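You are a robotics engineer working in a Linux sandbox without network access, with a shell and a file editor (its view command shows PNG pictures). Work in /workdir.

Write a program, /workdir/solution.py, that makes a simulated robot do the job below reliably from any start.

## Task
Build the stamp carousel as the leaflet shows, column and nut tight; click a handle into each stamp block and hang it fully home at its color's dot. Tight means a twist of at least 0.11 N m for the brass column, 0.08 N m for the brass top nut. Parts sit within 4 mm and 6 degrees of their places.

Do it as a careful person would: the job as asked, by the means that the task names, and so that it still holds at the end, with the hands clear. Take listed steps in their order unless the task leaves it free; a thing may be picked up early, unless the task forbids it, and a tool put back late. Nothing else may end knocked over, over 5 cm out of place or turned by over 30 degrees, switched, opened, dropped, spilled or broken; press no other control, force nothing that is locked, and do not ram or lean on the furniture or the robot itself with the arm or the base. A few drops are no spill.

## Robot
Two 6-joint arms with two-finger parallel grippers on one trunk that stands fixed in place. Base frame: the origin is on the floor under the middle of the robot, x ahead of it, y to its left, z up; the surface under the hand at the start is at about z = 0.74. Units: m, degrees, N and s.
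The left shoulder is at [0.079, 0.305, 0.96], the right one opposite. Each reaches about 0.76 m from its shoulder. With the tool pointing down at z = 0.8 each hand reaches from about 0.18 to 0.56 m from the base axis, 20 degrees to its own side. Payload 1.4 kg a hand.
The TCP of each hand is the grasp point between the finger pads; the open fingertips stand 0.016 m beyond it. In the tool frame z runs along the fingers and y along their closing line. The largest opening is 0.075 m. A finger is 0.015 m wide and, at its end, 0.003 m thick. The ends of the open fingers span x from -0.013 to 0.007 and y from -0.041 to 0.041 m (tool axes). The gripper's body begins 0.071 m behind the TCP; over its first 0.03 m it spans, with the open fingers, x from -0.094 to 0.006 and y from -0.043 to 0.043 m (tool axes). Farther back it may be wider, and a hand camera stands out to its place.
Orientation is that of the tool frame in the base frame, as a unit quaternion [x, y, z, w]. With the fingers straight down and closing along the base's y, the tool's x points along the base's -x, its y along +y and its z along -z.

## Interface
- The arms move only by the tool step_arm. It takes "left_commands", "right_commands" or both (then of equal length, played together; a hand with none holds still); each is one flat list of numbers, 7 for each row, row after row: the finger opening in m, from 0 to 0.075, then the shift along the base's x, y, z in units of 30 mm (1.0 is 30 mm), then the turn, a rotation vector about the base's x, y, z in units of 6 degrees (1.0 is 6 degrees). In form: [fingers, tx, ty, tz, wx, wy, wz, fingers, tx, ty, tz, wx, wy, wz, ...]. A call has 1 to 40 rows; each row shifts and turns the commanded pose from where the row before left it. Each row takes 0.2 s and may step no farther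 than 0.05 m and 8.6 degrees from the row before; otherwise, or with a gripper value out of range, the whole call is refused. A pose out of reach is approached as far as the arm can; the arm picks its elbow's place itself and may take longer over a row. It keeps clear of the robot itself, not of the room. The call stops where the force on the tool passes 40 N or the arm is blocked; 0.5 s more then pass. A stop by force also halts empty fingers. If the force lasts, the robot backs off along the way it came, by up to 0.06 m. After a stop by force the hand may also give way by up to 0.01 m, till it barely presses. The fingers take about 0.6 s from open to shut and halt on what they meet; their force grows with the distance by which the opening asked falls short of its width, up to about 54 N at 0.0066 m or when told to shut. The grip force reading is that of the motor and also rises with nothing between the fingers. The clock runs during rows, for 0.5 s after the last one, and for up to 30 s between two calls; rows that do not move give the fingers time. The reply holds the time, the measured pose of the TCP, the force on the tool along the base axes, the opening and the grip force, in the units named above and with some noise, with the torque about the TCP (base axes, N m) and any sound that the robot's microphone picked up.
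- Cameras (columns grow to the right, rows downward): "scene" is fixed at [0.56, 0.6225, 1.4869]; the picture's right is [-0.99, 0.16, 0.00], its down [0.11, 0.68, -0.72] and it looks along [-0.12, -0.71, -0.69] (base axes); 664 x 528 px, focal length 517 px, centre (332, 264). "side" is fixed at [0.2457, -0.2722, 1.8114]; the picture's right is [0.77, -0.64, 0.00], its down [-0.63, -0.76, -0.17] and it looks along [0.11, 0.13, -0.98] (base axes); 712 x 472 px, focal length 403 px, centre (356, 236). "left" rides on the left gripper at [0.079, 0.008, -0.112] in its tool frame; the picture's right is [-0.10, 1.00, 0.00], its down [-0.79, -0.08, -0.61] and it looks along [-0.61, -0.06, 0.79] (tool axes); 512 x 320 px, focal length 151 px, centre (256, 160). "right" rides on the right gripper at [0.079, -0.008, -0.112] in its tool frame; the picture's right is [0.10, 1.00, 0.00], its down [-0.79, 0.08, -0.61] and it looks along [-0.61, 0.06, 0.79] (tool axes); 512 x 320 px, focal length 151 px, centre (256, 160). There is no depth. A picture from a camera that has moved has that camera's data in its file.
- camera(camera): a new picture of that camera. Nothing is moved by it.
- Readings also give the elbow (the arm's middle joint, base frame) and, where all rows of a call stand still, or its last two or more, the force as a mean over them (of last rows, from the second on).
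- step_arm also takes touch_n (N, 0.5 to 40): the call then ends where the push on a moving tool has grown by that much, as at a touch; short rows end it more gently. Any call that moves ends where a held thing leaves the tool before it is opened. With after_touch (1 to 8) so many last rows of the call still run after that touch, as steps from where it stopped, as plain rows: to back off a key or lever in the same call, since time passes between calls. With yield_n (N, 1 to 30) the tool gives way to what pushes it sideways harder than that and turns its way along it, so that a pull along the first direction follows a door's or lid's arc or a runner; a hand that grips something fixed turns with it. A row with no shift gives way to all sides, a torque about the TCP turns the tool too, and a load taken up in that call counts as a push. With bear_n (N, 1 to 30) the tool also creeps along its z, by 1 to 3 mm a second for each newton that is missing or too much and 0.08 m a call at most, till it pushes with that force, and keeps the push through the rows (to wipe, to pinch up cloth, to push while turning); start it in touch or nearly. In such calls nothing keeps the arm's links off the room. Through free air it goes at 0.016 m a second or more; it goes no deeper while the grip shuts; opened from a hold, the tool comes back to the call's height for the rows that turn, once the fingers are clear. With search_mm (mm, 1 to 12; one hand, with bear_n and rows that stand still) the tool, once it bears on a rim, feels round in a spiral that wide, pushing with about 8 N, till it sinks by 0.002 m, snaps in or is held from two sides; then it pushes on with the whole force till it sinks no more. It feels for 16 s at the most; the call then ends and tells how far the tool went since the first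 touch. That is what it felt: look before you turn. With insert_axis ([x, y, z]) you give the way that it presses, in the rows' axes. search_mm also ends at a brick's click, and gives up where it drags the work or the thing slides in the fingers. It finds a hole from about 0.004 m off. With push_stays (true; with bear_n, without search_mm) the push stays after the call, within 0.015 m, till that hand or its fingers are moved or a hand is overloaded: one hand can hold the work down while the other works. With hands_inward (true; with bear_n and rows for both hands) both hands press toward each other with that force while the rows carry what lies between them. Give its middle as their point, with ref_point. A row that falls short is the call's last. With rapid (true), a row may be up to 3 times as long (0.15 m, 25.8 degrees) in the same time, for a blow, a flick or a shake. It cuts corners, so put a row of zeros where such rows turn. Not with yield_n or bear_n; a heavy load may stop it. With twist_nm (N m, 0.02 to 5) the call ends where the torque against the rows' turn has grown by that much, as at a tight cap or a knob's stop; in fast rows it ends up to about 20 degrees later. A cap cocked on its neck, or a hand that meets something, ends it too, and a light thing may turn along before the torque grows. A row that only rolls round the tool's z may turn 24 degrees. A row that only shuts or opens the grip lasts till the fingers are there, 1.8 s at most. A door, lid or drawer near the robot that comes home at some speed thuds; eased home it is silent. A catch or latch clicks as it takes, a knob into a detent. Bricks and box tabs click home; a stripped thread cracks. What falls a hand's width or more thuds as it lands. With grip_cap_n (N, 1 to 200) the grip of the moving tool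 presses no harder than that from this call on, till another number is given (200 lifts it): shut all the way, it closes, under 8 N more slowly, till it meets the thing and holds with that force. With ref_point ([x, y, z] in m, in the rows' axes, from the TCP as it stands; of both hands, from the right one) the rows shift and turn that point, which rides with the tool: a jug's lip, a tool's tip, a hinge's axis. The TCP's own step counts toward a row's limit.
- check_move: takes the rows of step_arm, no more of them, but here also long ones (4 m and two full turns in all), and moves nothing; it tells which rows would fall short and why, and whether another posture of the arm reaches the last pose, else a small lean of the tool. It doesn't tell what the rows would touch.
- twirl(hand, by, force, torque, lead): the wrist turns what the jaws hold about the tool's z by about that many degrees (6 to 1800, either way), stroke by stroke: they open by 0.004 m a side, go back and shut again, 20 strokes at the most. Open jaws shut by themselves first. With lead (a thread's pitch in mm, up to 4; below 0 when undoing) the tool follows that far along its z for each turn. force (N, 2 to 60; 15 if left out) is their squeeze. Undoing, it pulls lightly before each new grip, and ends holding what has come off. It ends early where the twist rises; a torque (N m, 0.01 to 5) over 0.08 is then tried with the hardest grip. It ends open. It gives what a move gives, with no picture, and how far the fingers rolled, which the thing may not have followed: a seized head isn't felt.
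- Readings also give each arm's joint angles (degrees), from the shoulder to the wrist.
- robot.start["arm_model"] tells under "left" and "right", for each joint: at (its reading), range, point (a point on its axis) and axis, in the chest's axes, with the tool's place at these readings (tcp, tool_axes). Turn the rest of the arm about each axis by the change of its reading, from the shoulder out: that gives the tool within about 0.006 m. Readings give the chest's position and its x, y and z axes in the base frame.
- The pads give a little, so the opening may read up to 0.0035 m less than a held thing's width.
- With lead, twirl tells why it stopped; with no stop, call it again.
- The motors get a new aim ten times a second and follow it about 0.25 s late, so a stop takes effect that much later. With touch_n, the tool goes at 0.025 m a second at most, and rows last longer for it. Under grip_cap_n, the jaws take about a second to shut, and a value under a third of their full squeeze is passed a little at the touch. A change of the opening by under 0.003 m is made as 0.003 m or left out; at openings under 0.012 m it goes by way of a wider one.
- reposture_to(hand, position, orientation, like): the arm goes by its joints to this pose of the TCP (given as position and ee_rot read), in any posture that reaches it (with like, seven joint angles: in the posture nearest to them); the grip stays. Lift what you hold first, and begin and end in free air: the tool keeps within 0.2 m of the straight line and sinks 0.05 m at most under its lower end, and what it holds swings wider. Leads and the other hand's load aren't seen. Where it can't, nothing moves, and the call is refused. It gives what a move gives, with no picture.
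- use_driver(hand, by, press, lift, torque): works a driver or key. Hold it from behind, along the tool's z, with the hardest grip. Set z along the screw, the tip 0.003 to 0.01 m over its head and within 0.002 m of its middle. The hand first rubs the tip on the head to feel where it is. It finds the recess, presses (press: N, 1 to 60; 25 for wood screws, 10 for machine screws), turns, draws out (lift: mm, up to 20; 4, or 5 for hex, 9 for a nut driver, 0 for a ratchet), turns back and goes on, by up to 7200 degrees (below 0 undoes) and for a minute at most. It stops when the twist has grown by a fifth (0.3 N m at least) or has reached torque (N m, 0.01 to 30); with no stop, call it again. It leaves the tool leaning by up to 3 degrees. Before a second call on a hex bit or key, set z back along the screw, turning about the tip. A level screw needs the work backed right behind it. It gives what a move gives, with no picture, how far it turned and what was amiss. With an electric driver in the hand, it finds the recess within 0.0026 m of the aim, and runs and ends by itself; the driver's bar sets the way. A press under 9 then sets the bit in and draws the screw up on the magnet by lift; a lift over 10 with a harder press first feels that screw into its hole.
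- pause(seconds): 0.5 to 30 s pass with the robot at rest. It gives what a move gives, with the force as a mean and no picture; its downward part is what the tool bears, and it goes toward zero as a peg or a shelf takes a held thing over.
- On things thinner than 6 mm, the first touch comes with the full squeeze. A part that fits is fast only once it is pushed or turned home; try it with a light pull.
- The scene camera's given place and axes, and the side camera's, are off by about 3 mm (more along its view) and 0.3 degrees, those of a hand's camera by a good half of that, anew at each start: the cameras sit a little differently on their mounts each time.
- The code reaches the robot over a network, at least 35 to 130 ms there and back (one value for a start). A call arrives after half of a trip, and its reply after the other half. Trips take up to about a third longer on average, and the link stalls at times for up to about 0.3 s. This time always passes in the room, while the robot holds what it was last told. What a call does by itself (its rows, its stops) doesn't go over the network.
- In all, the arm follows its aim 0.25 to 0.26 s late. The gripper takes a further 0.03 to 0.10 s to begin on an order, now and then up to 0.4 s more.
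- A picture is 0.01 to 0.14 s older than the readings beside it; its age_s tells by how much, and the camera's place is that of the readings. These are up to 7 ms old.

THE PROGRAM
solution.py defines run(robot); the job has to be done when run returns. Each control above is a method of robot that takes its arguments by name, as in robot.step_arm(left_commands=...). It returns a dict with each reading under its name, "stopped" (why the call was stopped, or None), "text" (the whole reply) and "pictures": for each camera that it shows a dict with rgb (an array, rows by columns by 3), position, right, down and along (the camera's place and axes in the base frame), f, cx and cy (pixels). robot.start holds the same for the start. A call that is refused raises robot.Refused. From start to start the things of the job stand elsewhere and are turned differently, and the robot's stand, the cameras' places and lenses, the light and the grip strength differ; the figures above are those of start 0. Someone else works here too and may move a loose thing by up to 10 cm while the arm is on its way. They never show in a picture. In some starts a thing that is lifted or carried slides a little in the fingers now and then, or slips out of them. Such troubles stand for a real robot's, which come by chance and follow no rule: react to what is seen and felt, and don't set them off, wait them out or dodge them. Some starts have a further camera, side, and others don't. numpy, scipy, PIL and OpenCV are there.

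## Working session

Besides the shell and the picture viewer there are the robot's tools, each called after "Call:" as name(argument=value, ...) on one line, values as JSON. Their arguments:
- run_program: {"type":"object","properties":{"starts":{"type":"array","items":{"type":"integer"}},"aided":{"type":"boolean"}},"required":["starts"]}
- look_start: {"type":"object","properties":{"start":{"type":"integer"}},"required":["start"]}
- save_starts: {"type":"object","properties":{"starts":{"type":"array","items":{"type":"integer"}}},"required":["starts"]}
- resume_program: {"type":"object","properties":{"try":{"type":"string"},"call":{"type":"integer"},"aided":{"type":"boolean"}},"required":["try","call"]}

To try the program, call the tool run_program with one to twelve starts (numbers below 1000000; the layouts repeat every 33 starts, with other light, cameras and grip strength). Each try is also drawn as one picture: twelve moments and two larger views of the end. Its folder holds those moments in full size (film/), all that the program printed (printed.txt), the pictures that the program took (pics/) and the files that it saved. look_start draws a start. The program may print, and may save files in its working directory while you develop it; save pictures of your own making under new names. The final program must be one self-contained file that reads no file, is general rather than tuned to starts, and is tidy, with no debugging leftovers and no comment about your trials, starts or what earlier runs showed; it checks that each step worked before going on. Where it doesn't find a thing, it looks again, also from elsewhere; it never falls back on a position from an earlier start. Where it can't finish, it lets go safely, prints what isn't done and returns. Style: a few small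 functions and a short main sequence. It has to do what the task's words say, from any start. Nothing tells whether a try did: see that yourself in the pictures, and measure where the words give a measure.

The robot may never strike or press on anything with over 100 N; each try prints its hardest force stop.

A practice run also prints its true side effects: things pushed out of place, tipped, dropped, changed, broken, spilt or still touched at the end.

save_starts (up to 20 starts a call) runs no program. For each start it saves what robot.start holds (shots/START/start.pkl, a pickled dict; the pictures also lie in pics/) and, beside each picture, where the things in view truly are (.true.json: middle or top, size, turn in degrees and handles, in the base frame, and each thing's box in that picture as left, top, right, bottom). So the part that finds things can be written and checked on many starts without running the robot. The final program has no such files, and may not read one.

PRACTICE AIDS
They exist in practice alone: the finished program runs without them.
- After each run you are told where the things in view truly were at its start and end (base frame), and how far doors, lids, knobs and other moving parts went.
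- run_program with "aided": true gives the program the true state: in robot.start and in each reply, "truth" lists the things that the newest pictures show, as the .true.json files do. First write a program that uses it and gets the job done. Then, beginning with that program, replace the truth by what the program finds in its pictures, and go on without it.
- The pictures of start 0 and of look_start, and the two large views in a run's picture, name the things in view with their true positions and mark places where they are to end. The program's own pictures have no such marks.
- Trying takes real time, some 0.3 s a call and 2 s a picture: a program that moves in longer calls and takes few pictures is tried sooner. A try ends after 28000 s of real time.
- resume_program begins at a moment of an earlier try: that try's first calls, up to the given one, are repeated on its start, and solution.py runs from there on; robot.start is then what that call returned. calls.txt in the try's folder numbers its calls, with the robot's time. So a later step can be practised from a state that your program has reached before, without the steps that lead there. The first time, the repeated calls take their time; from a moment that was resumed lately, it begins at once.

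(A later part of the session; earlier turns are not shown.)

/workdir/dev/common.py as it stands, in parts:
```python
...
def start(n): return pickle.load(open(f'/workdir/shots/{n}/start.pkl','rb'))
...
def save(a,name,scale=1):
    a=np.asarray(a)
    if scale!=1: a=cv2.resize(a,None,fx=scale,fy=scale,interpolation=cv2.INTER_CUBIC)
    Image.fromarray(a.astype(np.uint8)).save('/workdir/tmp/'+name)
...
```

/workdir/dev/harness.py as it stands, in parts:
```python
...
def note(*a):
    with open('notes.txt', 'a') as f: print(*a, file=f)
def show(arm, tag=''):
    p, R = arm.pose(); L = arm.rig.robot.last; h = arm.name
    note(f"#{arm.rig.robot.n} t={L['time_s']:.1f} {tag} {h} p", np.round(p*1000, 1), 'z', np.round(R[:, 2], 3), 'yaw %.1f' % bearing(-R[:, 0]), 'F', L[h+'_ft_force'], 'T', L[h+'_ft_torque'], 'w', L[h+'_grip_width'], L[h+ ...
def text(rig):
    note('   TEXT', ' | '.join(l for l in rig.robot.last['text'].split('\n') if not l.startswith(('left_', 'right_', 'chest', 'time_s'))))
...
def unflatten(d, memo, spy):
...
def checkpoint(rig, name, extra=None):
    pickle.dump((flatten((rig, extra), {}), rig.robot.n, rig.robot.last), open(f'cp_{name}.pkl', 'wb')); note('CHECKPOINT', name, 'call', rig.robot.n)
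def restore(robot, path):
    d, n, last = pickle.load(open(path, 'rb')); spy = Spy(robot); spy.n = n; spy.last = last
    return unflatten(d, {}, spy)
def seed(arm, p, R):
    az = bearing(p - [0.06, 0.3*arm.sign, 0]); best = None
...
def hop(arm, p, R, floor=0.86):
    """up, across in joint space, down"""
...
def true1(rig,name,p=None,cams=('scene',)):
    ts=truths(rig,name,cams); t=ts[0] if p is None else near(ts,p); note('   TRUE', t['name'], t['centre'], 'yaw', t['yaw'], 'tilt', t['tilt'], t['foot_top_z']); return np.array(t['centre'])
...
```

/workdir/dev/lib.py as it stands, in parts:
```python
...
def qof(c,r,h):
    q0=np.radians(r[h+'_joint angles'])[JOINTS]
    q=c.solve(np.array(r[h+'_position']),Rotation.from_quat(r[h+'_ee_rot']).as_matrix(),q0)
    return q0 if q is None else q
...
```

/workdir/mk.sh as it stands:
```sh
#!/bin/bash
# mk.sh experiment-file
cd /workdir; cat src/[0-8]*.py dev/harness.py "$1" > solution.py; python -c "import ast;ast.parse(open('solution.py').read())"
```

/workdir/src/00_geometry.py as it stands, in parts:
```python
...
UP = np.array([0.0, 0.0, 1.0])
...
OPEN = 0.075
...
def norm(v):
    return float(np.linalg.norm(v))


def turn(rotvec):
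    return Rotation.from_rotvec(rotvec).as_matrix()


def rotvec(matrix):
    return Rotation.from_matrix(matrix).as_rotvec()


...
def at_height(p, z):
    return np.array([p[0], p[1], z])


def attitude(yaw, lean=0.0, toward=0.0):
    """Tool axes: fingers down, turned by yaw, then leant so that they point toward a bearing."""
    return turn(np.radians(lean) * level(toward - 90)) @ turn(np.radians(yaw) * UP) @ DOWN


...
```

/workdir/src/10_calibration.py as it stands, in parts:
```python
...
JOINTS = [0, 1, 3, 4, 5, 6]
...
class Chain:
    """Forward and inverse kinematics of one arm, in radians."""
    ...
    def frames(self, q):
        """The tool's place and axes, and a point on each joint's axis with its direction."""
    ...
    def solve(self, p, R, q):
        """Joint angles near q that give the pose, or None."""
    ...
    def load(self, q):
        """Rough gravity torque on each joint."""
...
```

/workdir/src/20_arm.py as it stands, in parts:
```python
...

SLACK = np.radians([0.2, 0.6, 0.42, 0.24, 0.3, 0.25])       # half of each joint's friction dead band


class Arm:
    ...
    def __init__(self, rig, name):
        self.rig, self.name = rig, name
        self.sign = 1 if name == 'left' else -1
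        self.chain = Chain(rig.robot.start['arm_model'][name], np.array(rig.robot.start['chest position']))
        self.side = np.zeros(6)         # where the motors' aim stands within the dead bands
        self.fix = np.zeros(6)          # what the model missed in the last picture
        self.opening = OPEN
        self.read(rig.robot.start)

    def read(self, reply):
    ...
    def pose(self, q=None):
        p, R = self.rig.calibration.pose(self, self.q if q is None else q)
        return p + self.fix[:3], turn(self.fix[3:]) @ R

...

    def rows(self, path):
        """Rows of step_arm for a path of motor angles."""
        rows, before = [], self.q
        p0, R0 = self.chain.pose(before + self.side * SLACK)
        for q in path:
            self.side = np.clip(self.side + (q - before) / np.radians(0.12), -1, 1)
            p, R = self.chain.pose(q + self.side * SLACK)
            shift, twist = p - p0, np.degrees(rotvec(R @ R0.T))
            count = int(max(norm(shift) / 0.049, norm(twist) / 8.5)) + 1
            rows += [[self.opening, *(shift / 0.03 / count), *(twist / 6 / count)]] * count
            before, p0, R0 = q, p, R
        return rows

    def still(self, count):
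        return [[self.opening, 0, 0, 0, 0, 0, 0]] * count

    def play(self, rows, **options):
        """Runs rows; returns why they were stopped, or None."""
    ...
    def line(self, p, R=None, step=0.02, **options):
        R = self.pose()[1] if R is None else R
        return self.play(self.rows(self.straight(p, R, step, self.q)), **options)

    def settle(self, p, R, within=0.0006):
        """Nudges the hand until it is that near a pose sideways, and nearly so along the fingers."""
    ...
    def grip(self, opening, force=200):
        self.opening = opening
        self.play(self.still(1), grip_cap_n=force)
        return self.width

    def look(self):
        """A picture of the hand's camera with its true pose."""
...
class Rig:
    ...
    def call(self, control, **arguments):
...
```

```bash
cd /workdir; cat runs/011*/notes.txt
```

```text
(30, array([ 0.5843, -0.0494,  0.7572]), array([[-0.2387, -0.9613,  0.1378],
       [-0.8325,  0.2756,  0.4806],
       [-0.5   , -0.    , -0.866 ]]), 30, 0, -1)
#32 t=62.2 gripped right p [584.5 -49.  758.5] z [ 0.138  0.483 -0.865] yaw 74.0 F [-2.7, -1.8, 3.9] T [0.17, -0.03, -0.01] w 0.0173 54.1 stop None
   TRUE brass column [0.581, -0.061, 0.754] yaw -69.0 tilt 91 [0.737, 0.77]
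#34 t=63.8 lifted right p [544.6 -63.7 809.1] z [ 0.095  0.461 -0.882] yaw 72.8 F [3.5, 1.0, -0.9] T [0.04, -0.04, 0.03] w 0.0173 54.0 stop None
   TRUE brass column [0.541, -0.076, 0.803] yaw 0.0 tilt 89 [0.786, 0.819]
expect [ 0.5409 -0.0758  0.8051]
(np.float64(0.5652478262568312), array([ 0.4294, -0.0359,  0.8484]), array([[-0.5985,  0.7973,  0.0786],
       [ 0.8011,  0.5956,  0.0589],
       [ 0.0001,  0.0982, -0.9952]]), array([[-0.7975, -0.2327,  0.5567],
       [-0.5953,  0.4533, -0.6634],
       [-0.098 , -0.8605, -0.5   ]]), array([-0.5567,  0.6634,  0.5   ]), 30, 130, 300)
#44 t=79.0 offer right p [429.  -35.3 847.6] z [ 0.08   0.06  -0.995] yaw -53.1 F [2.3, 1.4, -2.1] T [0.01, 0.02, 0.0] w 0.0173 53.6 stop None
   TRUE brass column [0.422, -0.023, 0.848] yaw -66.0 tilt 61 [0.806, 0.891]
expect [ 0.4214 -0.0255  0.8508]
#48 t=86.5 taker left p [400.2  -1.3 869.5] z [ 0.557 -0.661 -0.502] yaw 36.9 F [-1.5, 1.7, 0.6] T [0.04, 0.03, -0.01] w 0.035 0.2 stop None
   TEXT left joints allow a turn about the tool's z of: [190.0, -40.0]
#61 t=95.8 both grip left p [399.8  -0.4 868.5] z [ 0.552 -0.662 -0.507] yaw 36.6 F [-0.3, 0.1, -0.4] T [-0.01, 0.0, -0.02] w 0.025 53.7 stop None
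#61 t=95.8 both grip right p [428.  -36.8 848.4] z [ 0.078  0.057 -0.995] yaw -53.1 F [1.2, 0.1, -1.9] T [0.08, -0.04, 0.02] w 0.0173 53.9 stop None
   TRUE brass column [0.422, -0.024, 0.849] yaw -65.0 tilt 61 [0.806, 0.892]
#63 t=96.9 released left p [398.1   1.  865.2] z [ 0.545 -0.656 -0.522] yaw 36.6 F [0.1, 0.2, -0.6] T [0.02, 0.02, -0.02] w 0.0245 54.0 stop None
#63 t=96.9 released right p [428.6 -36.1 849.6] z [ 0.08   0.057 -0.995] yaw -53.1 F [0.6, -0.1, -0.1] T [0.0, -0.03, 0.03] w 0.0454 0.2 stop None
   TRUE brass column [0.421, -0.021, 0.845] yaw -89.0 tilt 59 [0.798, 0.892]
   TEXT right joints allow a turn about the tool's z of: [30.0, -210.0]
   TRUE carousel foot [0.411, -0.119, 0.755] yaw 92.0 tilt 0 [0.74, 0.77]
#70 t=108.8 upright left p [402.2  -2.1 883.4] z [-0.022 -0.021 -1.   ] yaw -44.9 F [-2.3, 2.8, -2.1] T [-0.01, -0.01, 0.02] w 0.0245 53.1 stop None
   TRUE brass column [0.401, -0.001, 0.841] yaw -151.0 tilt 2 [0.782, 0.9]
CHECKPOINT held call 72
```

```bash
cd /workdir; cat > dev/e6.py <<'E'
def go(arm,p,R,step=0.01):
    for k in range(4):
        arm.line(p,R,step)
        if norm(arm.pose()[0]-p)<0.003: break
def experiment(robot):
    rig,_=restore(robot,'/workdir/runs/011_start0/cp_held.pkl'); r=rig.right; l=rig.left
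    R=attitude(-45); p=np.array([0.40,0.03,0.86]); go(l,p,R); l.settle(p,R); true1(rig,'column')
    l.line(at_height(p,0.825),R,0.003,touch_n=2); show(l,'set'); true1(rig,'column'); l.grip(0.045); show(l,'open'); l.line(at_height(p,0.89),R); hop(l,[0.25,0.33,0.94],attitude(0)); c=true1(rig,'column')
    f=true1(rig,'foot'); R=attitude(20); r.opening=0.03; hop(r,at_height(f,0.82),R); r.look(); p=at_height(f,0.7805)-R@[-0.003,0,0]; r.line(p,R); r.settle(p,R); r.grip(0); show(r,'stud')
    for k in range(5): r.play([[0,0,0,0.4,0,0,0]]+r.still(3)); show(r,'up 12'); 
    true1(rig,'foot'); r.look(); r.play([[0,0,0,-0.4,0,0,0]]*5+r.still(3)); show(r,'down'); true1(rig,'foot')
    for k in range(6): r.play([[0,0.1,-0.25,0,0,0,0]]*2+r.still(3)); show(r,'drag 16')
    true1(rig,'foot'); r.play([[0,-0.1,0.25,0,0,0,0]]*4+r.still(3)); show(r,'relax'); r.grip(0.03); show(r,'open'); go(r,at_height(r.pose()[0],0.83),R); f=true1(rig,'foot')
    R=attitude(45); hop(r,at_height(c,0.885),R,0.885); r.look(); p=at_height(c,0.74+0.084+0.0195); r.line(p,R,0.008); r.settle(p,R); r.look(); r.grip(0); show(r,'spindle'); true1(rig,'column')
    go(r,at_height(c,0.888),R); show(r,'lifted'); R=attitude(20); go(r,at_height(f,0.888),R); r.settle(at_height(f,0.888),R); r.look(); show(r,'over'); true1(rig,'column'); checkpoint(rig,'over',f)
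E
./mk.sh dev/e6.py
```

```text
(no output)
```

Call:
resume_program(try="011_start0", call=72, aided=true)

```text
start 0: the program ran to its end; ended at 154 s after 43 calls; force stops 0; side effects: none; picture: runs/012_start0/film.png
truly, at the start (base frame, m): carousel foot middle [0.411, -0.119, 0.755], turned 92.0 degrees; slotted wheel middle [0.576, -0.345, 0.751], turned -180.0 degrees; red stamp block middle [0.566, 0.105, 0.75], turned -48.0 degrees; orange stamp block middle [0.419, 0.223, 0.75], turned -15.0 degrees; yellow stamp block middle [0.485, 0.044, 0.75], turned -45.0 degrees; green stamp block middle [0.326, 0.028, 0.75], turned -67.0 degrees; blue stamp block middle [0.478, 0.119, 0.75], turned -121.0 degrees; purple stamp block middle [0.573, 0.261, 0.75], turned -67.0 degrees; brass column middle [0.581, -0.061, 0.754], turned -106.0 degrees; brass top nut middle [0.39, -0.495, 0.752], turned 110.0 degrees; stamp handle middle [0.279, -0.242, 0.752], turned 129.0 degrees; stamp handle middle [0.354, -0.36, 0.774], turned -90.0 degrees; stamp handle middle [0.265, -0.362, 0.752], turned -156.0 degrees; stamp handle middle [0.366, -0.22, 0.752], turned 129.0 degrees; stamp handle middle [0.41, -0.36, 0.774], turned -90.0 degrees; stamp handle middle [0.41, -0.415, 0.774], turned -90.0 degrees
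truly, at the end (base frame, m): carousel foot middle [0.437, -0.186, 0.755], turned 93.0 degrees; slotted wheel middle [0.576, -0.345, 0.751], turned -180.0 degrees; red stamp block middle [0.566, 0.105, 0.75], turned -48.0 degrees; orange stamp block middle [0.419, 0.223, 0.75], turned -15.0 degrees; yellow stamp block middle [0.485, 0.044, 0.75], turned -45.0 degrees; green stamp block middle [0.326, 0.028, 0.75], turned -67.0 degrees; blue stamp block middle [0.478, 0.119, 0.75], turned -121.0 degrees; purple stamp block middle [0.573, 0.261, 0.75], turned -67.0 degrees; brass column middle [0.399, 0.032, 0.798], turned -151.0 degrees; brass top nut middle [0.39, -0.495, 0.752], turned 110.0 degrees; stamp handle middle [0.279, -0.242, 0.752], turned 129.0 degrees; stamp handle middle [0.354, -0.36, 0.774], turned -90.0 degrees; stamp handle middle [0.265, -0.362, 0.752], turned -156.0 degrees; stamp handle middle [0.366, -0.22, 0.752], turned 129.0 degrees; stamp handle middle [0.41, -0.36, 0.774], turned -90.0 degrees; stamp handle middle [0.41, -0.415, 0.774], turned -90.0 degrees
st recent call last):
  File "solution.py", line 559, in run
    try: experiment(robot)
         ~~~~~~~~~~^^^^^^^
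  File "solution.py", line 581, in experiment
    R=attitude(45); hop(r,at_height(c,0.885),R,0.885); r.look(); p=at_height(c,0.74+0.084+0.0195); r.line(p,R,0.008); r.settle(p,R); r.look(); r.grip(0); show(r,'spindle'); true1(rig,'column')
                    ~~~^^^^^^^^^^^^^^^^^^^^^^^^^^^^^^
  File "solution.py", line 539, in hop
    if q1 is None: raise Trouble('no reach %s' % p)
                   ^^^^^^^^^^^^^^^^^^^^^^^^^^^^^^^^
<run_path>.Trouble: no reach [0.399 0.032 0.885]
```

```bash
cd /workdir; cat runs/012*/notes.txt
```

```text
   TRUE brass column [0.4, 0.03, 0.819] yaw -152.0 tilt 0 [0.761, 0.878]
#83 t=117.5 set left p [398.6  30.4 853.5] z [-0.002  0.003 -1.   ] yaw -44.9 F [1.2, -0.9, -2.8] T [-0.03, -0.05, -0.01] w 0.0245 54.5 stop stopped in row 1 (left hand): the force on the tool changed by as much as was asked; the commanded pose now lies on the row's line, as far along as the tool got
   TRUE brass column [0.399, 0.031, 0.813] yaw -151.0 tilt 0 [0.754, 0.871]
#85 t=118.5 open left p [398.4  31.1 855.2] z [-0.     0.001 -1.   ] yaw -44.9 F [1.7, -1.7, -0.5] T [-0.03, 0.0, 0.04] w 0.0454 0.1 stop None
   TRUE brass column [0.399, 0.032, 0.798] yaw -151.0 tilt 0 [0.74, 0.857]
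   TRUE carousel foot [0.411, -0.119, 0.755] yaw 92.0 tilt 0 [0.74, 0.77]
#94 t=129.6 stud right p [ 407.6 -121.8  779.2] z [-0.003 -0.008 -1.   ] yaw 20.3 F [0.0, -1.0, 1.1] T [0.09, 0.05, -0.06] w 0.007 54.5 stop None
#95 t=130.9 up 12 right p [ 406.7 -122.2  779.9] z [-0.006 -0.009 -1.   ] yaw 20.3 F [0.1, -1.1, -3.1] T [0.13, 0.0, -0.03] w 0.007 54.0 stop None
#96 t=132.3 up 12 right p [ 406.8 -122.4  780.7] z [-0.007 -0.01  -1.   ] yaw 20.3 F [-0.5, -1.1, -7.8] T [0.15, 0.0, -0.03] w 0.007 53.8 stop None
#97 t=133.7 up 12 right p [ 400.9 -125.1  782.7] z [-0.031 -0.022 -0.999] yaw 20.3 F [-0.2, -1.0, -10.4] T [0.03, -0.02, 0.02] w 0.007 53.8 stop None
#98 t=135.0 up 12 right p [ 399.3 -126.   788. ] z [-0.045 -0.029 -0.999] yaw 20.2 F [-0.7, -0.4, -11.6] T [0.01, -0.03, 0.01] w 0.007 53.9 stop None
#99 t=136.4 up 12 right p [ 401.8 -124.2  801.4] z [-0.039 -0.026 -0.999] yaw 20.3 F [1.5, 0.3, -11.5] T [0.02, 0.02, -0.02] w 0.007 53.4 stop None
   TRUE carousel foot [0.405, -0.121, 0.775] yaw 92.0 tilt 2 [0.757, 0.793]
#102 t=138.9 down right p [ 407.4 -121.8  777. ] z [-0.003 -0.011 -1.   ] yaw 20.2 F [0.4, 0.1, 2.0] T [0.08, 0.01, -0.01] w 0.007 54.1 stop None
   TRUE carousel foot [0.409, -0.119, 0.755] yaw 93.0 tilt 0 [0.74, 0.77]
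#104 t=140.5 drag 16 right p [ 408.9 -125.1  776.9] z [-0.011  0.005 -1.   ] yaw 20.3 F [0.0, 2.5, 2.1] T [-0.27, -0.08, 0.0] w 0.007 53.8 stop None
#105 t=142.1 drag 16 right p [ 409.7 -126.8  777.2] z [-0.025  0.033 -0.999] yaw 20.3 F [-3.4, 5.9, 2.5] T [-0.5, -0.26, -0.02] w 0.0072 54.4 stop None
#106 t=143.6 drag 16 right p [ 419.6 -148.8  777.1] z [-0.025  0.033 -0.999] yaw 19.6 F [-2.4, 4.7, 1.6] T [-0.4, -0.2, -0.02] w 0.0072 53.8 stop None
#107 t=145.2 drag 16 right p [ 420.4 -150.4  777.2] z [-0.033  0.054 -0.998] yaw 20.2 F [-4.2, 7.0, 1.9] T [-0.52, -0.21, -0.08] w 0.0072 53.9 stop None
#108 t=146.7 drag 16 right p [ 428.5 -172.9  777.1] z [-0.033  0.053 -0.998] yaw 19.9 F [-2.8, 5.3, 1.3] T [-0.39, -0.16, -0.02] w 0.0074 54.0 stop None
#109 t=148.3 drag 16 right p [ 435.9 -193.5  777. ] z [-0.03   0.035 -0.999] yaw 20.0 F [-3.0, 3.5, 0.7] T [-0.4, -0.21, -0.01] w 0.0072 53.9 stop None
   TRUE carousel foot [0.437, -0.186, 0.755] yaw 93.0 tilt 0 [0.74, 0.77]
#111 t=150.3 relax right p [ 434.3 -187.9  776.9] z [-0.013 -0.014 -1.   ] yaw 19.8 F [3.0, -2.6, 2.2] T [0.2, 0.11, -0.04] w 0.007 53.3 stop None
#112 t=151.3 open right p [ 435.4 -189.   776.9] z [-0.006 -0.019 -1.   ] yaw 20.0 F [2.1, -0.7, 3.0] T [0.03, 0.02, 0.01] w 0.03 0.0 stop None
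   TRUE carousel foot [0.437, -0.186, 0.755] yaw 93.0 tilt 0 [0.74, 0.77]
Traceback (most recent call last):
  File "solution.py", line 559, in run
    try: experiment(robot)
         ~~~~~~~~~~^^^^^^^
  File "solution.py", line 581, in experiment
    R=attitude(45); hop(r,at_height(c,0.885),R,0.885); r.look(); p=at_height(c,0.74+0.084+0.0195); r.line(p,R,0.008); r.settle(p,R); r.look(); r.grip(0); show(r,'spindle'); true1(rig,'column')
                    ~~~^^^^^^^^^^^^^^^^^^^^^^^^^^^^^^
  File "solution.py", line 539, in hop
    if q1 is None: raise Trouble('no reach %s' % p)
                   ^^^^^^^^^^^^^^^^^^^^^^^^^^^^^^^^
<run_path>.Trouble: no reach [0.399 0.032 0.885]
```

```bash
cd /workdir; tail -3 runs/012*/calls.txt; python - <<'E'
s=open('dev/harness.py').read()
s=s.replace('''    return unflatten(d, {}, spy)
''','''    rig, extra = unflatten(d, {}, spy)
    if at is not None:
        spy.n = at; spy.last = robot.start
        for a in rig.arms: a.read(robot.start); a.side = np.zeros(6); a.opening = 0.0 if robot.start[a.name+'_gripper_force'] > 10 else min(OPEN, a.width)
    return rig, extra
''').replace("def restore(robot, path):","def restore(robot, path, at=None):")
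s+='''def go(arm,p,R,step=0.01):
    for k in range(4):
        arm.line(p,R,step)
        if norm(arm.pose()[0]-p)<0.003: break
'''
open('dev/harness.py','w').write(s)
E
cat > dev/e7.py <<'E'
def experiment(robot):
    rig,_=restore(robot,'/workdir/runs/011_start0/cp_held.pkl',115); r=rig.right; l=rig.left
    c=np.array([0.399,0.032,0.798]); f=np.array([0.437,-0.186,0.755])
    R=attitude(125); hop(r,at_height(c,0.885),R,0.885); r.look(); p=at_height(c,0.74+0.084+0.0205); r.line(p,R,0.008); r.settle(p,R); r.look(); r.grip(0); show(r,'spindle'); c=true1(rig,'column')
    go(r,at_height(c,0.888),R); show(r,'lifted'); R=attitude(20); go(r,at_height(f,0.888),R,0.02); r.settle(at_height(f,0.888),R); r.look(); show(r,'over'); c=true1(rig,'column'); 
    p=r.pose()[0]+at_height(f-c,0); p[2]+=0.773+0.0585-c[2]; r.line(p,R); r.settle(p,R); r.look(); show(r,'over'); true1(rig,'column'); checkpoint(rig,'over',f)
    r.play(r.still(12),bear_n=3); show(r,'bear'); text(rig); true1(rig,'column'); r.look()
    for k in range(4):
        rig.call('twirl',hand='right',by=720,lead=1.25,torque=0.16); show(r,'twirl'); text(rig); true1(rig,'column'); true1(rig,'foot'); r.look()
E
./mk.sh dev/e7.py
```

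```text
113 153.1 s step_arm
114 153.8 s step_arm
115 153.9 s camera
```

Call:
resume_program(try="012_start0", call=115, aided=true)

```text
start 0: the program ran to its end; ended at 207 s after 42 calls; force stops 0; side effects: none; picture: runs/013_start0/film.png
truly, at the start (base frame, m): carousel foot middle [0.411, -0.119, 0.755], turned 92.0 degrees; slotted wheel middle [0.576, -0.345, 0.751], turned -180.0 degrees; red stamp block middle [0.566, 0.105, 0.75], turned -48.0 degrees; orange stamp block middle [0.419, 0.223, 0.75], turned -15.0 degrees; yellow stamp block middle [0.485, 0.044, 0.75], turned -45.0 degrees; green stamp block middle [0.326, 0.028, 0.75], turned -67.0 degrees; blue stamp block middle [0.478, 0.119, 0.75], turned -121.0 degrees; purple stamp block middle [0.573, 0.261, 0.75], turned -67.0 degrees; brass column middle [0.581, -0.061, 0.754], turned -106.0 degrees; brass top nut middle [0.39, -0.495, 0.752], turned 110.0 degrees; stamp handle middle [0.279, -0.242, 0.752], turned 129.0 degrees; stamp handle middle [0.354, -0.36, 0.774], turned -90.0 degrees; stamp handle middle [0.265, -0.362, 0.752], turned -156.0 degrees; stamp handle middle [0.366, -0.22, 0.752], turned 129.0 degrees; stamp handle middle [0.41, -0.36, 0.774], turned -90.0 degrees; stamp handle middle [0.41, -0.415, 0.774], turned -90.0 degrees
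truly, at the end (base frame, m): carousel foot middle [0.437, -0.186, 0.755], turned 93.0 degrees; slotted wheel middle [0.576, -0.345, 0.751], turned -180.0 degrees; red stamp block middle [0.566, 0.105, 0.75], turned -48.0 degrees; orange stamp block middle [0.419, 0.223, 0.75], turned -15.0 degrees; yellow stamp block middle [0.485, 0.044, 0.75], turned -45.0 degrees; green stamp block middle [0.326, 0.028, 0.75], turned -67.0 degrees; blue stamp block middle [0.478, 0.119, 0.75], turned -121.0 degrees; purple stamp block middle [0.573, 0.261, 0.75], turned -67.0 degrees; brass column middle [0.53, -0.253, 0.753], turned -13.0 degrees; brass top nut middle [0.39, -0.495, 0.752], turned 110.0 degrees; stamp handle middle [0.279, -0.242, 0.752], turned 129.0 degrees; stamp handle middle [0.354, -0.36, 0.774], turned -90.0 degrees; stamp handle middle [0.265, -0.362, 0.752], turned -156.0 degrees; stamp handle middle [0.366, -0.22, 0.752], turned 129.0 degrees; stamp handle middle [0.41, -0.36, 0.774], turned -90.0 degrees; stamp handle middle [0.41, -0.415, 0.774], turned -90.0 degrees
```

```bash
cd /workdir; cat runs/013*/notes.txt
```

```text
#122 t=163.3 spindle right p [399.4  31.2 845. ] z [ 0.    -0.003 -1.   ] yaw 124.8 F [-1.2, -1.6, 0.0] T [-0.01, -0.01, 0.03] w 0.0079 53.8 stop None
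   TRUE brass column [0.401, 0.033, 0.799] yaw -152.0 tilt 0 [0.74, 0.857]
#126 t=166.5 lifted right p [401.   33.9 885.3] z [-0.     0.001 -1.   ] yaw 125.1 F [-1.7, -0.6, -2.8] T [-0.01, -0.02, -0.02] w 0.0079 54.0 stop None
#131 t=172.6 over right p [ 436.5 -185.7  889.8] z [ 0.003 -0.002 -1.   ] yaw 19.8 F [2.0, 0.6, -2.4] T [0.02, 0.01, 0.02] w 0.0079 53.8 stop None
   TRUE brass column [0.437, -0.182, 0.843] yaw 103.0 tilt 1 [0.785, 0.902]
#137 t=176.1 over right p [ 436.9 -189.1  878.5] z [ 0.003 -0.001 -1.   ] yaw 19.9 F [-2.6, -0.6, -2.1] T [0.0, -0.03, 0.0] w 0.0079 54.1 stop None
   TRUE brass column [0.437, -0.185, 0.832] yaw 103.0 tilt 1 [0.774, 0.891]
CHECKPOINT over call 138
#139 t=179.4 bear right p [ 441.3 -187.3  874.5] z [ 0.022  0.006 -1.   ] yaw 20.0 F [1.6, 1.1, 2.5] T [-0.01, 0.02, -0.03] w 0.0079 53.9 stop None
   TEXT right joints allow a turn about the tool's z of: [120.0, -120.0]
   TRUE brass column [0.442, -0.183, 0.829] yaw 103.0 tilt 2 [0.77, 0.888]
#142 t=199.0 twirl right p [ 437.3 -182.6  871.6] z [ 0.013  0.01  -1.   ] yaw 99.6 F [0.7, 0.2, -0.3] T [0.03, 0.0, -0.01] w 0.0 3.8 stop the grip shut on nothing
   TEXT fingers rolled: 100.0 | strokes: 2 | stopped: the grip shut on nothing
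   TRUE brass column [0.53, -0.253, 0.753] yaw -13.0 tilt 91 [0.733, 0.773]
   TRUE carousel foot [0.437, -0.186, 0.755] yaw 93.0 tilt 0 [0.74, 0.77]
#146 t=201.5 twirl right p [ 437.8 -182.8  871.2] z [ 0.013  0.009 -1.   ] yaw 99.6 F [1.1, -0.7, 0.1] T [0.03, -0.01, -0.01] w 0.0 3.5 stop the jaws are shut, and hold nothing
   TEXT fingers rolled: 0.0 | strokes: 0 | stopped: the jaws are shut, and hold nothing
   TRUE brass column [0.53, -0.253, 0.753] yaw -13.0 tilt 91 [0.733, 0.773]
   TRUE carousel foot [0.437, -0.186, 0.755] yaw 93.0 tilt 0 [0.74, 0.77]
#150 t=203.9 twirl right p [ 437.5 -182.7  871.1] z [ 0.013  0.009 -1.   ] yaw 99.6 F [0.8, 0.6, 0.6] T [-0.01, -0.02, 0.0] w 0.0 3.5 stop the jaws are shut, and hold nothing
   TEXT fingers rolled: 0.0 | strokes: 0 | stopped: the jaws are shut, and hold nothing
   TRUE brass column [0.53, -0.253, 0.753] yaw -13.0 tilt 91 [0.733, 0.773]
   TRUE carousel foot [0.437, -0.186, 0.755] yaw 93.0 tilt 0 [0.74, 0.77]
#154 t=206.4 twirl right p [ 437.3 -182.8  871.2] z [ 0.013  0.009 -1.   ] yaw 99.6 F [1.7, 0.0, 0.6] T [-0.01, 0.01, 0.02] w 0.0 3.4 stop the jaws are shut, and hold nothing
   TEXT fingers rolled: 0.0 | strokes: 0 | stopped: the jaws are shut, and hold nothing
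   TRUE brass column [0.53, -0.253, 0.753] yaw -13.0 tilt 91 [0.733, 0.773]
   TRUE carousel foot [0.437, -0.186, 0.755] yaw 93.0 tilt 0 [0.74, 0.77]
```

```bash
cd /workdir/dev; cat > stiff2.py <<'E'
from lib import *
np.set_printoptions(formatter={'float':lambda x:'%5.2f'%x})
s=start(0); h='right'; c=Chain(s['arm_model'][h],np.array(s['chest position']))
def seq(run,first,last,base):
    L=load(run); r=L[first-base][2]; q=qof(c,r,h); p,R=c.pose(q)
    for i in range(first+1,last+1):
        name,k,r=L[i-base]
        if name!='step_arm': continue
        for w in np.reshape(k[h+'_commands'],(-1,7)): p=p+w[1:4]*0.03; R=turn(np.radians(w[4:]*6))@R
        q=qof(c,r,h); qc=c.solve(p,R,q); a,B,pts,ax=c.frames(q); J=np.r_[np.cross(ax,a-pts).T,ax.T]
        F=r.get(h+'_mean force',r[h+'_ft_force']); tau=-J.T@np.r_[F,r[h+'_ft_torque']]
        print(i,'gap',np.degrees(qc-q),'tau',tau,'K',(tau/(qc-q)).round(0),np.array(F))
seq('012',93,112,72); print(); seq('006',84,95,0)
E
python stiff2.py
```

```text
94 gap [ 0.03 -0.31  0.07 -0.23 -0.33  0.26] tau [ 0.20  0.07 -0.31 -0.34  0.05 -0.04] K [410.00 -12.00 -269.00 84.00 -8.00 -8.00] [-0.94 -0.89  0.80]
95 gap [ 0.05 -1.51 -0.64  1.45 -0.26  0.29] tau [ 0.29 -1.58 -1.10 -0.11 -0.05  0.02] K [339.00 60.00 98.00 -4.00 10.00  4.00] [-0.93 -1.24 -3.73]
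96 gap [ 0.05 -2.74 -1.22  3.12 -0.34  0.29] tau [ 0.01 -3.05 -1.53  0.33  0.04 -0.01] K [16.00 64.00 72.00  6.00 -6.00 -3.00] [-0.41 -0.17 -8.16]
97 gap [ 0.05 -3.64 -2.41  3.80 -0.26  0.32] tau [ 0.01 -3.98 -2.02  0.42 -0.13  0.04] K [11.00 63.00 48.00  6.00 30.00  8.00] [-0.55 -0.38 -10.65]
98 gap [ 0.05 -4.60 -2.47  3.85 -0.31  0.22] tau [ 0.02 -4.09 -1.84  0.71 -0.16  0.03] K [19.00 51.00 43.00 11.00 30.00  7.00] [ 0.19  0.02 -11.43]
99 gap [-0.04 -4.35 -2.42  4.02 -0.33  0.24] tau [ 0.08 -3.97 -1.43  1.03 -0.13 -0.01] K [-120.00 52.00 34.00 15.00 23.00 -3.00] [ 1.64  0.69 -11.57]
102 gap [-0.02 -0.21 -0.25 -0.13 -0.30  0.22] tau [ 0.39  0.99  0.49 -0.09 -0.05  0.03] K [-990.00 -273.00 -114.00 39.00 10.00  8.00] [ 0.43 -0.86  2.59]
104 gap [-1.31 -0.36 -0.01 -0.11  0.63 -0.96] tau [-1.24  0.48  0.30 -0.01  0.27 -0.15] K [54.00 -76.00 -2862.00  7.00 24.00  9.00] [-1.04  3.02  1.24]
105 gap [-2.50 -0.50  0.25 -0.29  2.43 -2.12] tau [-2.77  0.79  0.21 -0.23  0.66 -0.33] K [64.00 -91.00 49.00 46.00 15.00  9.00] [-3.51  6.20  2.36]
106 gap [-1.33 -0.54  0.29 -0.31  2.48 -1.65] tau [-2.11  0.14 -0.05 -0.10  0.46 -0.26] K [91.00 -15.00 -9.00 19.00 11.00  9.00] [-2.41  4.89  0.51]
107 gap [-2.79 -0.38 -0.01 -0.12  3.75 -2.52] tau [-3.13  0.70  0.08 -0.32  0.83 -0.45] K [64.00 -105.00 -467.00 155.00 13.00 10.00] [-3.72  7.31  2.32]
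108 gap [-1.77 -0.19 -0.41 -0.05  3.59 -1.83] tau [-2.40  0.24 -0.35 -0.45  0.62 -0.29] K [78.00 -73.00 49.00 506.00 10.00  9.00] [-3.48  5.33  1.40]
109 gap [-1.38 -0.16 -0.48 -0.17  2.52 -1.33] tau [-2.01 -0.31 -0.86 -0.59  0.40 -0.24] K [83.00 107.00 102.00 195.00  9.00 10.00] [-4.02  4.18  0.29]
111 gap [ 0.94 -0.81  0.73 -0.72 -0.47  0.83] tau [ 1.01  1.39  1.28  0.40 -0.17  0.07] K [62.00 -99.00 101.00 -32.00 21.00  4.00] [ 3.00 -1.66  2.69]
112 gap [ 0.95 -0.56  0.35 -0.19 -0.87  0.95] tau [ 0.75  1.32  1.12  0.30 -0.28  0.09] K [46.00 -136.00 181.00 -91.00 18.00  6.00] [ 2.29 -1.33  2.68]
Traceback (most recent call last):
  File "/workdir/dev/stiff2.py", line 13, in <module>
    seq('012',93,112,72); print(); seq('006',84,95,0)
                                   ~~~^^^^^^^^^^^^^^^
  File "/workdir/dev/stiff2.py", line 5, in seq
    L=load(run); r=L[first-base][2]; q=qof(c,r,h); p,R=c.pose(q)
                                       ~~~^^^^^^^
  File "/workdir/dev/lib.py", line 9, in qof
    q0=np.radians(r[h+'_joint angles'])[JOINTS]
                  ~^^^^^^^^^^^^^^^^^^^
KeyError: 'right_joint angles'
```

```bash
cd /workdir; python - <<'E'
s=open('src/20_arm.py').read()
s=s.replace('''# half of each joint's friction dead band
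''','''# half of each joint's friction dead band
STIFFNESS = np.array([80.0, 80.0, 80.0, 10.0, 10.0, 10.0])      # N m per radian
''')
s=s.replace('''        self.fix = np.zeros(6)          # what''','''        self.push = np.zeros(3)         # the force that the hand is to exert
        self.fix = np.zeros(6)          # what''')
a=s.index("    def rows"); b=s.index("    def still")
s=s[:a]+'''    def aim(self, q):
        """The commanded pose that holds the arm at q against friction and the push."""
        p, _, points, axes = self.chain.frames(q)
        return self.chain.pose(q + self.side * SLACK + np.cross(axes, p - points) @ self.push / STIFFNESS)

    def rows(self, path, push=None):
        """Rows of step_arm for a path of motor angles, along which the push changes evenly."""
        rows, before = [], self.q
        p0, R0 = self.aim(before)
        for q, force in zip(path, np.linspace(self.push, self.push if push is None else push, len(path) + 1)[1:]):
            self.side, self.push = np.clip(self.side + (q - before) / np.radians(0.12), -1, 1), force
            p, R = self.aim(q)
            shift, twist = p - p0, np.degrees(rotvec(R @ R0.T))
            count = int(max(norm(shift) / 0.049, norm(twist) / 8.5)) + 1
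            rows += [[self.opening, *(shift / 0.03 / count), *(twist / 6 / count)]] * count
            before, p0, R0 = q, p, R
        return rows

    def press(self, force):
        """Changes the force that the hand exerts, staying where it is."""
        return self.play(self.rows([self.q] * (int(norm(force - self.push) / 2) + 1), force))

'''+s[b:]
open('src/20_arm.py','w').write(s)
s=open('dev/harness.py').read()
s=s.replace("    if at is not None:\n","    for a in rig.arms: a.__dict__.setdefault('push', np.zeros(3))\n    if at is not None:\n")
open('dev/harness.py','w').write(s)
E
cat > dev/e8.py <<'E'
def experiment(robot):
    rig,f=restore(robot,'/workdir/runs/013_start0/cp_over.pkl'); r=rig.right; l=rig.left
    p,R=r.pose(); r.push=UP*2.0
    for off in ([0,-1,0],[1,-1,0],[-1,-1,0],[0,0,0],[0,-2,0],[2,-1,0],[-2,-1,0],[0,1,0],[0,-3,0],[3,-1,0]):
        q=p+np.array(off)/1000; r.line(q+UP*0.004,R); r.line(q-UP*0.002,R,0.002); r.settle(q-UP*0.002,R,0.0004); note('off',off); show(r,'above'); true1(rig,'column')
        r.line(q-UP*0.007,R,0.002); show(r,'down'); r.press(-UP*2); show(r,'press'); true1(rig,'column'); r.press(UP*2); go(r,r.pose()[0]*[1,1,0]+UP*p[2],R)
    q=p+[0.002,0.001,-0.003]; r.line(q,R); r.settle(q,R); show(r,'above'); r.play(r.still(10),bear_n=5,search_mm=4); show(r,'search'); text(rig); true1(rig,'column')
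E
./mk.sh dev/e8.py
```

```text
(no output)
```

Call:
resume_program(try="013_start0", call=138, aided=true)

```text
start 0: the program ran to its end; ended at 331 s after 177 calls; force stops 0; side effects: wj carousel column is still touched; picture: runs/014_start0/film.png
truly, at the start (base frame, m): carousel foot middle [0.411, -0.119, 0.755], turned 92.0 degrees; slotted wheel middle [0.576, -0.345, 0.751], turned -180.0 degrees; red stamp block middle [0.566, 0.105, 0.75], turned -48.0 degrees; orange stamp block middle [0.419, 0.223, 0.75], turned -15.0 degrees; yellow stamp block middle [0.485, 0.044, 0.75], turned -45.0 degrees; green stamp block middle [0.326, 0.028, 0.75], turned -67.0 degrees; blue stamp block middle [0.478, 0.119, 0.75], turned -121.0 degrees; purple stamp block middle [0.573, 0.261, 0.75], turned -67.0 degrees; brass column middle [0.581, -0.061, 0.754], turned -106.0 degrees; brass top nut middle [0.39, -0.495, 0.752], turned 110.0 degrees; stamp handle middle [0.279, -0.242, 0.752], turned 129.0 degrees; stamp handle middle [0.354, -0.36, 0.774], turned -90.0 degrees; stamp handle middle [0.265, -0.362, 0.752], turned -156.0 degrees; stamp handle middle [0.366, -0.22, 0.752], turned 129.0 degrees; stamp handle middle [0.41, -0.36, 0.774], turned -90.0 degrees; stamp handle middle [0.41, -0.415, 0.774], turned -90.0 degrees
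truly, at the end (base frame, m): carousel foot middle [0.436, -0.186, 0.755], turned 92.0 degrees; slotted wheel middle [0.576, -0.345, 0.751], turned -180.0 degrees; red stamp block middle [0.566, 0.105, 0.75], turned -48.0 degrees; orange stamp block middle [0.419, 0.223, 0.75], turned -15.0 degrees; yellow stamp block middle [0.485, 0.044, 0.75], turned -45.0 degrees; green stamp block middle [0.326, 0.028, 0.75], turned -67.0 degrees; blue stamp block middle [0.478, 0.119, 0.75], turned -121.0 degrees; purple stamp block middle [0.573, 0.261, 0.75], turned -67.0 degrees; brass column middle [0.44, -0.184, 0.828], turned 99.0 degrees; brass top nut middle [0.39, -0.495, 0.752], turned 110.0 degrees; stamp handle middle [0.279, -0.242, 0.752], turned 129.0 degrees; stamp handle middle [0.354, -0.36, 0.774], turned -90.0 degrees; stamp handle middle [0.265, -0.362, 0.752], turned -156.0 degrees; stamp handle middle [0.366, -0.22, 0.752], turned 129.0 degrees; stamp handle middle [0.41, -0.36, 0.774], turned -90.0 degrees; stamp handle middle [0.41, -0.415, 0.774], turned -90.0 degrees
```

```bash
cd /workdir; cat runs/014*/notes.txt | cut -c1-140
```

```text
off [0, -1, 0]
#150 t=186.3 above right p [ 435.3 -190.6  874.5] z [-0.003 -0.004 -1.   ] yaw 19.9 F [1.3, -0.3, -0.8] T [-0.01, -0.03, 0.01] w 0.0079 54.2
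   TRUE brass column [0.435, -0.186, 0.828] yaw 103.0 tilt 0 [0.77, 0.887]
#152 t=187.4 down right p [ 436.  -190.1  872.5] z [ 0.001  0.003 -1.   ] yaw 19.8 F [-0.2, 0.4, -1.8] T [0.04, -0.01, -0.03] w 0.0079 54.5 
#153 t=188.5 press right p [ 436.6 -190.3  869. ] z [ 0.002  0.001 -1.   ] yaw 19.8 F [-3.4, -0.7, 0.9] T [-0.05, -0.16, 0.0] w 0.0079 54.2 
   TRUE brass column [0.437, -0.186, 0.824] yaw 102.0 tilt 0 [0.765, 0.882]
off [1, -1, 0]
#171 t=202.4 above right p [ 437.3 -190.   876.2] z [ 0.     0.001 -1.   ] yaw 20.0 F [0.9, 0.5, -1.6] T [0.0, 0.01, 0.02] w 0.0079 54.2 sto
   TRUE brass column [0.438, -0.186, 0.83] yaw 102.0 tilt 0 [0.771, 0.888]
#173 t=203.6 down right p [ 436.3 -189.8  871.5] z [ 0.001 -0.001 -1.   ] yaw 19.9 F [1.3, 0.1, -1.0] T [0.01, 0.02, -0.01] w 0.0079 53.9 st
#174 t=204.8 press right p [ 437.  -190.4  869.2] z [ 0.003 -0.002 -1.   ] yaw 19.8 F [-1.1, -0.8, 1.6] T [0.04, -0.06, 0.02] w 0.0079 53.9 
   TRUE brass column [0.437, -0.186, 0.824] yaw 102.0 tilt 0 [0.765, 0.882]
off [-1, -1, 0]
#192 t=218.7 above right p [ 436.7 -190.5  877.8] z [ 0.001 -0.003 -1.   ] yaw 19.8 F [-3.0, -0.5, -2.0] T [0.02, 0.0, 0.03] w 0.0079 54.5 s
   TRUE brass column [0.437, -0.186, 0.832] yaw 101.0 tilt 0 [0.773, 0.89]
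#194 t=220.2 down right p [ 435.5 -189.3  870.7] z [ 0.005 -0.002 -1.   ] yaw 19.9 F [0.9, -0.1, -1.6] T [0.04, 0.01, -0.01] w 0.0082 53.5 s
#195 t=221.3 press right p [ 436.5 -188.5  868.9] z [ 0.008  0.001 -1.   ] yaw 19.9 F [-0.9, -0.5, 3.9] T [-0.04, 0.07, 0.02] w 0.0082 53.6 
   TRUE brass column [0.437, -0.186, 0.824] yaw 99.0 tilt 0 [0.765, 0.882]
off [0, 0, 0]
#211 t=234.1 above right p [ 437.2 -189.4  876.3] z [ 0.005 -0.003 -1.   ] yaw 19.7 F [2.3, 1.4, -1.3] T [0.0, -0.01, 0.02] w 0.0082 53.8 st
   TRUE brass column [0.437, -0.186, 0.83] yaw 99.0 tilt 0 [0.771, 0.888]
#213 t=235.4 down right p [ 436.9 -189.1  873.3] z [ 0.002 -0.003 -1.   ] yaw 19.9 F [-1.5, 0.0, -1.0] T [-0.01, 0.01, -0.02] w 0.0082 54.3 
#214 t=236.6 press right p [ 436.8 -189.8  869.1] z [ 0.002 -0.003 -1.   ] yaw 19.9 F [-0.1, 0.1, 2.9] T [0.07, -0.08, 0.02] w 0.0082 54.0 s
   TRUE brass column [0.436, -0.186, 0.824] yaw 99.0 tilt 0 [0.765, 0.882]
off [0, -2, 0]
#226 t=245.9 above right p [ 436.6 -190.9  876.9] z [-0.     0.004 -1.   ] yaw 19.9 F [1.1, 0.1, -1.0] T [0.0, -0.03, 0.01] w 0.0082 54.7 st
   TRUE brass column [0.437, -0.186, 0.83] yaw 99.0 tilt 0 [0.772, 0.889]
#228 t=247.2 down right p [ 435.6 -191.   869.5] z [ 0.003 -0.002 -1.   ] yaw 19.8 F [-3.4, 0.4, -1.6] T [0.01, 0.0, 0.01] w 0.0082 53.7 sto
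#229 t=248.4 press right p [ 436.6 -190.7  869.2] z [ 0.006  0.    -1.   ] yaw 19.8 F [-0.3, 0.6, 2.2] T [-0.01, -0.08, -0.02] w 0.0082 54.7
   TRUE brass column [0.436, -0.186, 0.824] yaw 99.0 tilt 0 [0.765, 0.882]
off [2, -1, 0]
#243 t=259.4 above right p [ 438.8 -189.8  877. ] z [ 0.003 -0.002 -1.   ] yaw 19.9 F [1.0, 0.9, -2.0] T [0.04, 0.03, 0.03] w 0.0082 53.6 st
   TRUE brass column [0.439, -0.186, 0.831] yaw 98.0 tilt 0 [0.773, 0.89]
#245 t=260.7 down right p [ 439.8 -189.4  874.5] z [ 0.006  0.002 -1.   ] yaw 19.9 F [2.1, 0.9, 2.0] T [-0.03, 0.0, -0.03] w 0.0082 54.0 sto
#246 t=261.8 press right p [ 439.8 -190.4  873.8] z [ 0.008  0.003 -1.   ] yaw 19.7 F [3.6, 1.1, 7.1] T [-0.03, 0.06, 0.0] w 0.0082 53.9 sto
   TRUE brass column [0.439, -0.186, 0.829] yaw 98.0 tilt 0 [0.77, 0.887]
off [-2, -1, 0]
#252 t=266.1 above right p [ 434.9 -189.9  876.5] z [ 0.005 -0.002 -1.   ] yaw 19.9 F [2.4, -0.3, -2.2] T [0.0, -0.02, 0.0] w 0.0082 54.0 st
   TRUE brass column [0.435, -0.187, 0.83] yaw 98.0 tilt 0 [0.771, 0.888]
#254 t=267.3 down right p [ 435.  -190.3  874.3] z [ 0.005 -0.    -1.   ] yaw 19.9 F [1.0, 0.3, 1.5] T [-0.01, -0.01, 0.02] w 0.0082 54.0 st
#255 t=268.5 press right p [ 435.  -191.2  873.8] z [ 0.003 -0.    -1.   ] yaw 19.7 F [-0.5, 0.1, 4.9] T [0.02, -0.09, -0.03] w 0.0082 53.5 
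   TRUE brass column [0.435, -0.187, 0.828] yaw 98.0 tilt 0 [0.77, 0.887]
off [0, 1, 0]
#270 t=280.2 above right p [ 439.1 -187.5  876.9] z [ 0.009  0.004 -1.   ] yaw 19.9 F [2.3, 0.3, -2.1] T [-0.03, 0.02, 0.0] w 0.0082 54.0 st
   TRUE brass column [0.439, -0.184, 0.83] yaw 98.0 tilt 0 [0.772, 0.889]
#272 t=281.4 down right p [ 438.7 -187.5  874.6] z [ 0.012  0.001 -1.   ] yaw 20.0 F [3.2, 0.2, 3.1] T [0.02, -0.02, 0.02] w 0.0082 54.4 sto
#273 t=282.6 press right p [ 438.7 -187.8  873.7] z [ 0.01  0.   -1.  ] yaw 20.0 F [1.1, 0.9, 5.9] T [-0.03, -0.02, 0.05] w 0.0082 54.0 stop
   TRUE brass column [0.439, -0.184, 0.829] yaw 98.0 tilt 1 [0.77, 0.887]
off [0, -3, 0]
#286 t=292.5 above right p [ 437.1 -192.5  877.1] z [ 0.004 -0.001 -1.   ] yaw 19.9 F [-4.0, -0.6, -1.7] T [-0.01, 0.0, -0.01] w 0.0082 54.5
   TRUE brass column [0.438, -0.188, 0.831] yaw 98.0 tilt 0 [0.773, 0.89]
#288 t=293.7 down right p [ 437.5 -192.3  874.4] z [ 0.007  0.002 -1.   ] yaw 19.9 F [3.0, 0.5, 1.9] T [-0.01, 0.01, 0.0] w 0.0082 53.6 stop
#289 t=294.9 press right p [ 437.8 -192.2  873.7] z [ 0.007 -0.    -1.   ] yaw 19.9 F [1.7, 0.4, 7.1] T [0.01, 0.02, -0.01] w 0.0082 53.7 st
   TRUE brass column [0.437, -0.188, 0.828] yaw 98.0 tilt 0 [0.77, 0.887]
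off [3, -1, 0]
#305 t=307.6 above right p [ 440.2 -189.4  876. ] z [ 0.003 -0.001 -1.   ] yaw 20.0 F [0.5, 0.1, -1.8] T [0.0, -0.02, 0.04] w 0.0082 54.1 st
   TRUE brass column [0.44, -0.186, 0.83] yaw 98.0 tilt 0 [0.771, 0.889]
#307 t=308.8 down right p [ 440.2 -190.7  874.4] z [ 0.001 -0.001 -1.   ] yaw 19.9 F [-1.8, 0.3, 0.8] T [0.0, 0.0, 0.03] w 0.0082 53.5 stop 
#308 t=310.0 press right p [ 440.6 -191.1  873.9] z [ 0.003 -0.001 -1.   ] yaw 19.9 F [3.0, 1.3, 6.5] T [0.04, 0.03, -0.01] w 0.0082 54.0 st
   TRUE brass column [0.44, -0.186, 0.828] yaw 98.0 tilt 0 [0.77, 0.887]
#313 t=313.5 above right p [ 438.8 -187.5  875.2] z [ 0.004 -0.    -1.   ] yaw 20.0 F [1.3, 0.7, -2.0] T [-0.02, 0.0, 0.03] w 0.0082 53.9 st
#314 t=330.9 search right p [ 440.6 -188.3  873.8] z [ 0.005 -0.005 -1.   ] yaw 20.8 F [-1.8, -1.5, 3.6] T [-0.04, 0.08, 0.03] w 0.0082 54.1
   TEXT right joints allow a turn about the tool's z of: [120.0, -120.0] | the right tool went since the first touch: [0.0003, 0.001, 0.0]
   TRUE brass column [0.44, -0.184, 0.828] yaw 99.0 tilt 0 [0.77, 0.887]
```

```bash
cd /workdir/dev; cat > fr6.py <<'E'
from lib import *
np.set_printoptions(formatter={'float':lambda x:'%5.2f'%x})
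L=load('007'); s=L[0][2]; h='right'; c=Chain(s['arm_model'][h],np.array(s['chest position']))
D=pickle.load(open('../runs/007_start0/D.pkl','rb'))
def fuse(r):
    q=np.radians(r[h+'_joint angles'])[JOINTS]; p,R,pts,ax=c.frames(q); J=np.r_[np.cross(ax,p-pts).T/0.00004,ax.T/0.0006,np.eye(6)/0.0006]
    m=np.r_[(np.array(r[h+'_position'])-p)/0.00004,rotvec(Rotation.from_quat(r[h+'_ee_rot']).as_matrix()@R.T)/0.0006,np.zeros(6)]
    d=np.linalg.lstsq(J,m,rcond=None)[0]; return q+d
W=1300; img=np.full((900,W,3),255,np.uint8); rows=[]
for i,(t,qc,q,tm) in enumerate(D):
    r=L[i+1][2]; q=fuse(r); a,B,pts,ax=c.frames(q); J=np.r_[np.cross(ax,a-pts).T,ax.T]
    tau=-J.T@np.r_[r[h+'_ft_force'],r[h+'_ft_torque']]; rows.append((np.degrees(qc-q),np.degrees(tau/STIFFNESS),np.degrees(q)))
n=99
for j in range(6):
    y0=75+150*j; cv2.line(img,(0,y0),(W,y0),(0,0,0))
    for k,col in ((0,(255,0,0)),(1,(0,0,255))):
        cv2.polylines(img,[np.array([[i*13,y0-60*rows[i][k][j]] for i in range(n)],np.int32)],False,col)
    cv2.polylines(img,[np.array([[i*13,y0-60*(rows[i][2][j]-rows[1][2][j])] for i in range(59)],np.int32)],False,(0,160,0))
save(img,'a.png')
E
python fr6.py
```

```text
(no output)
```

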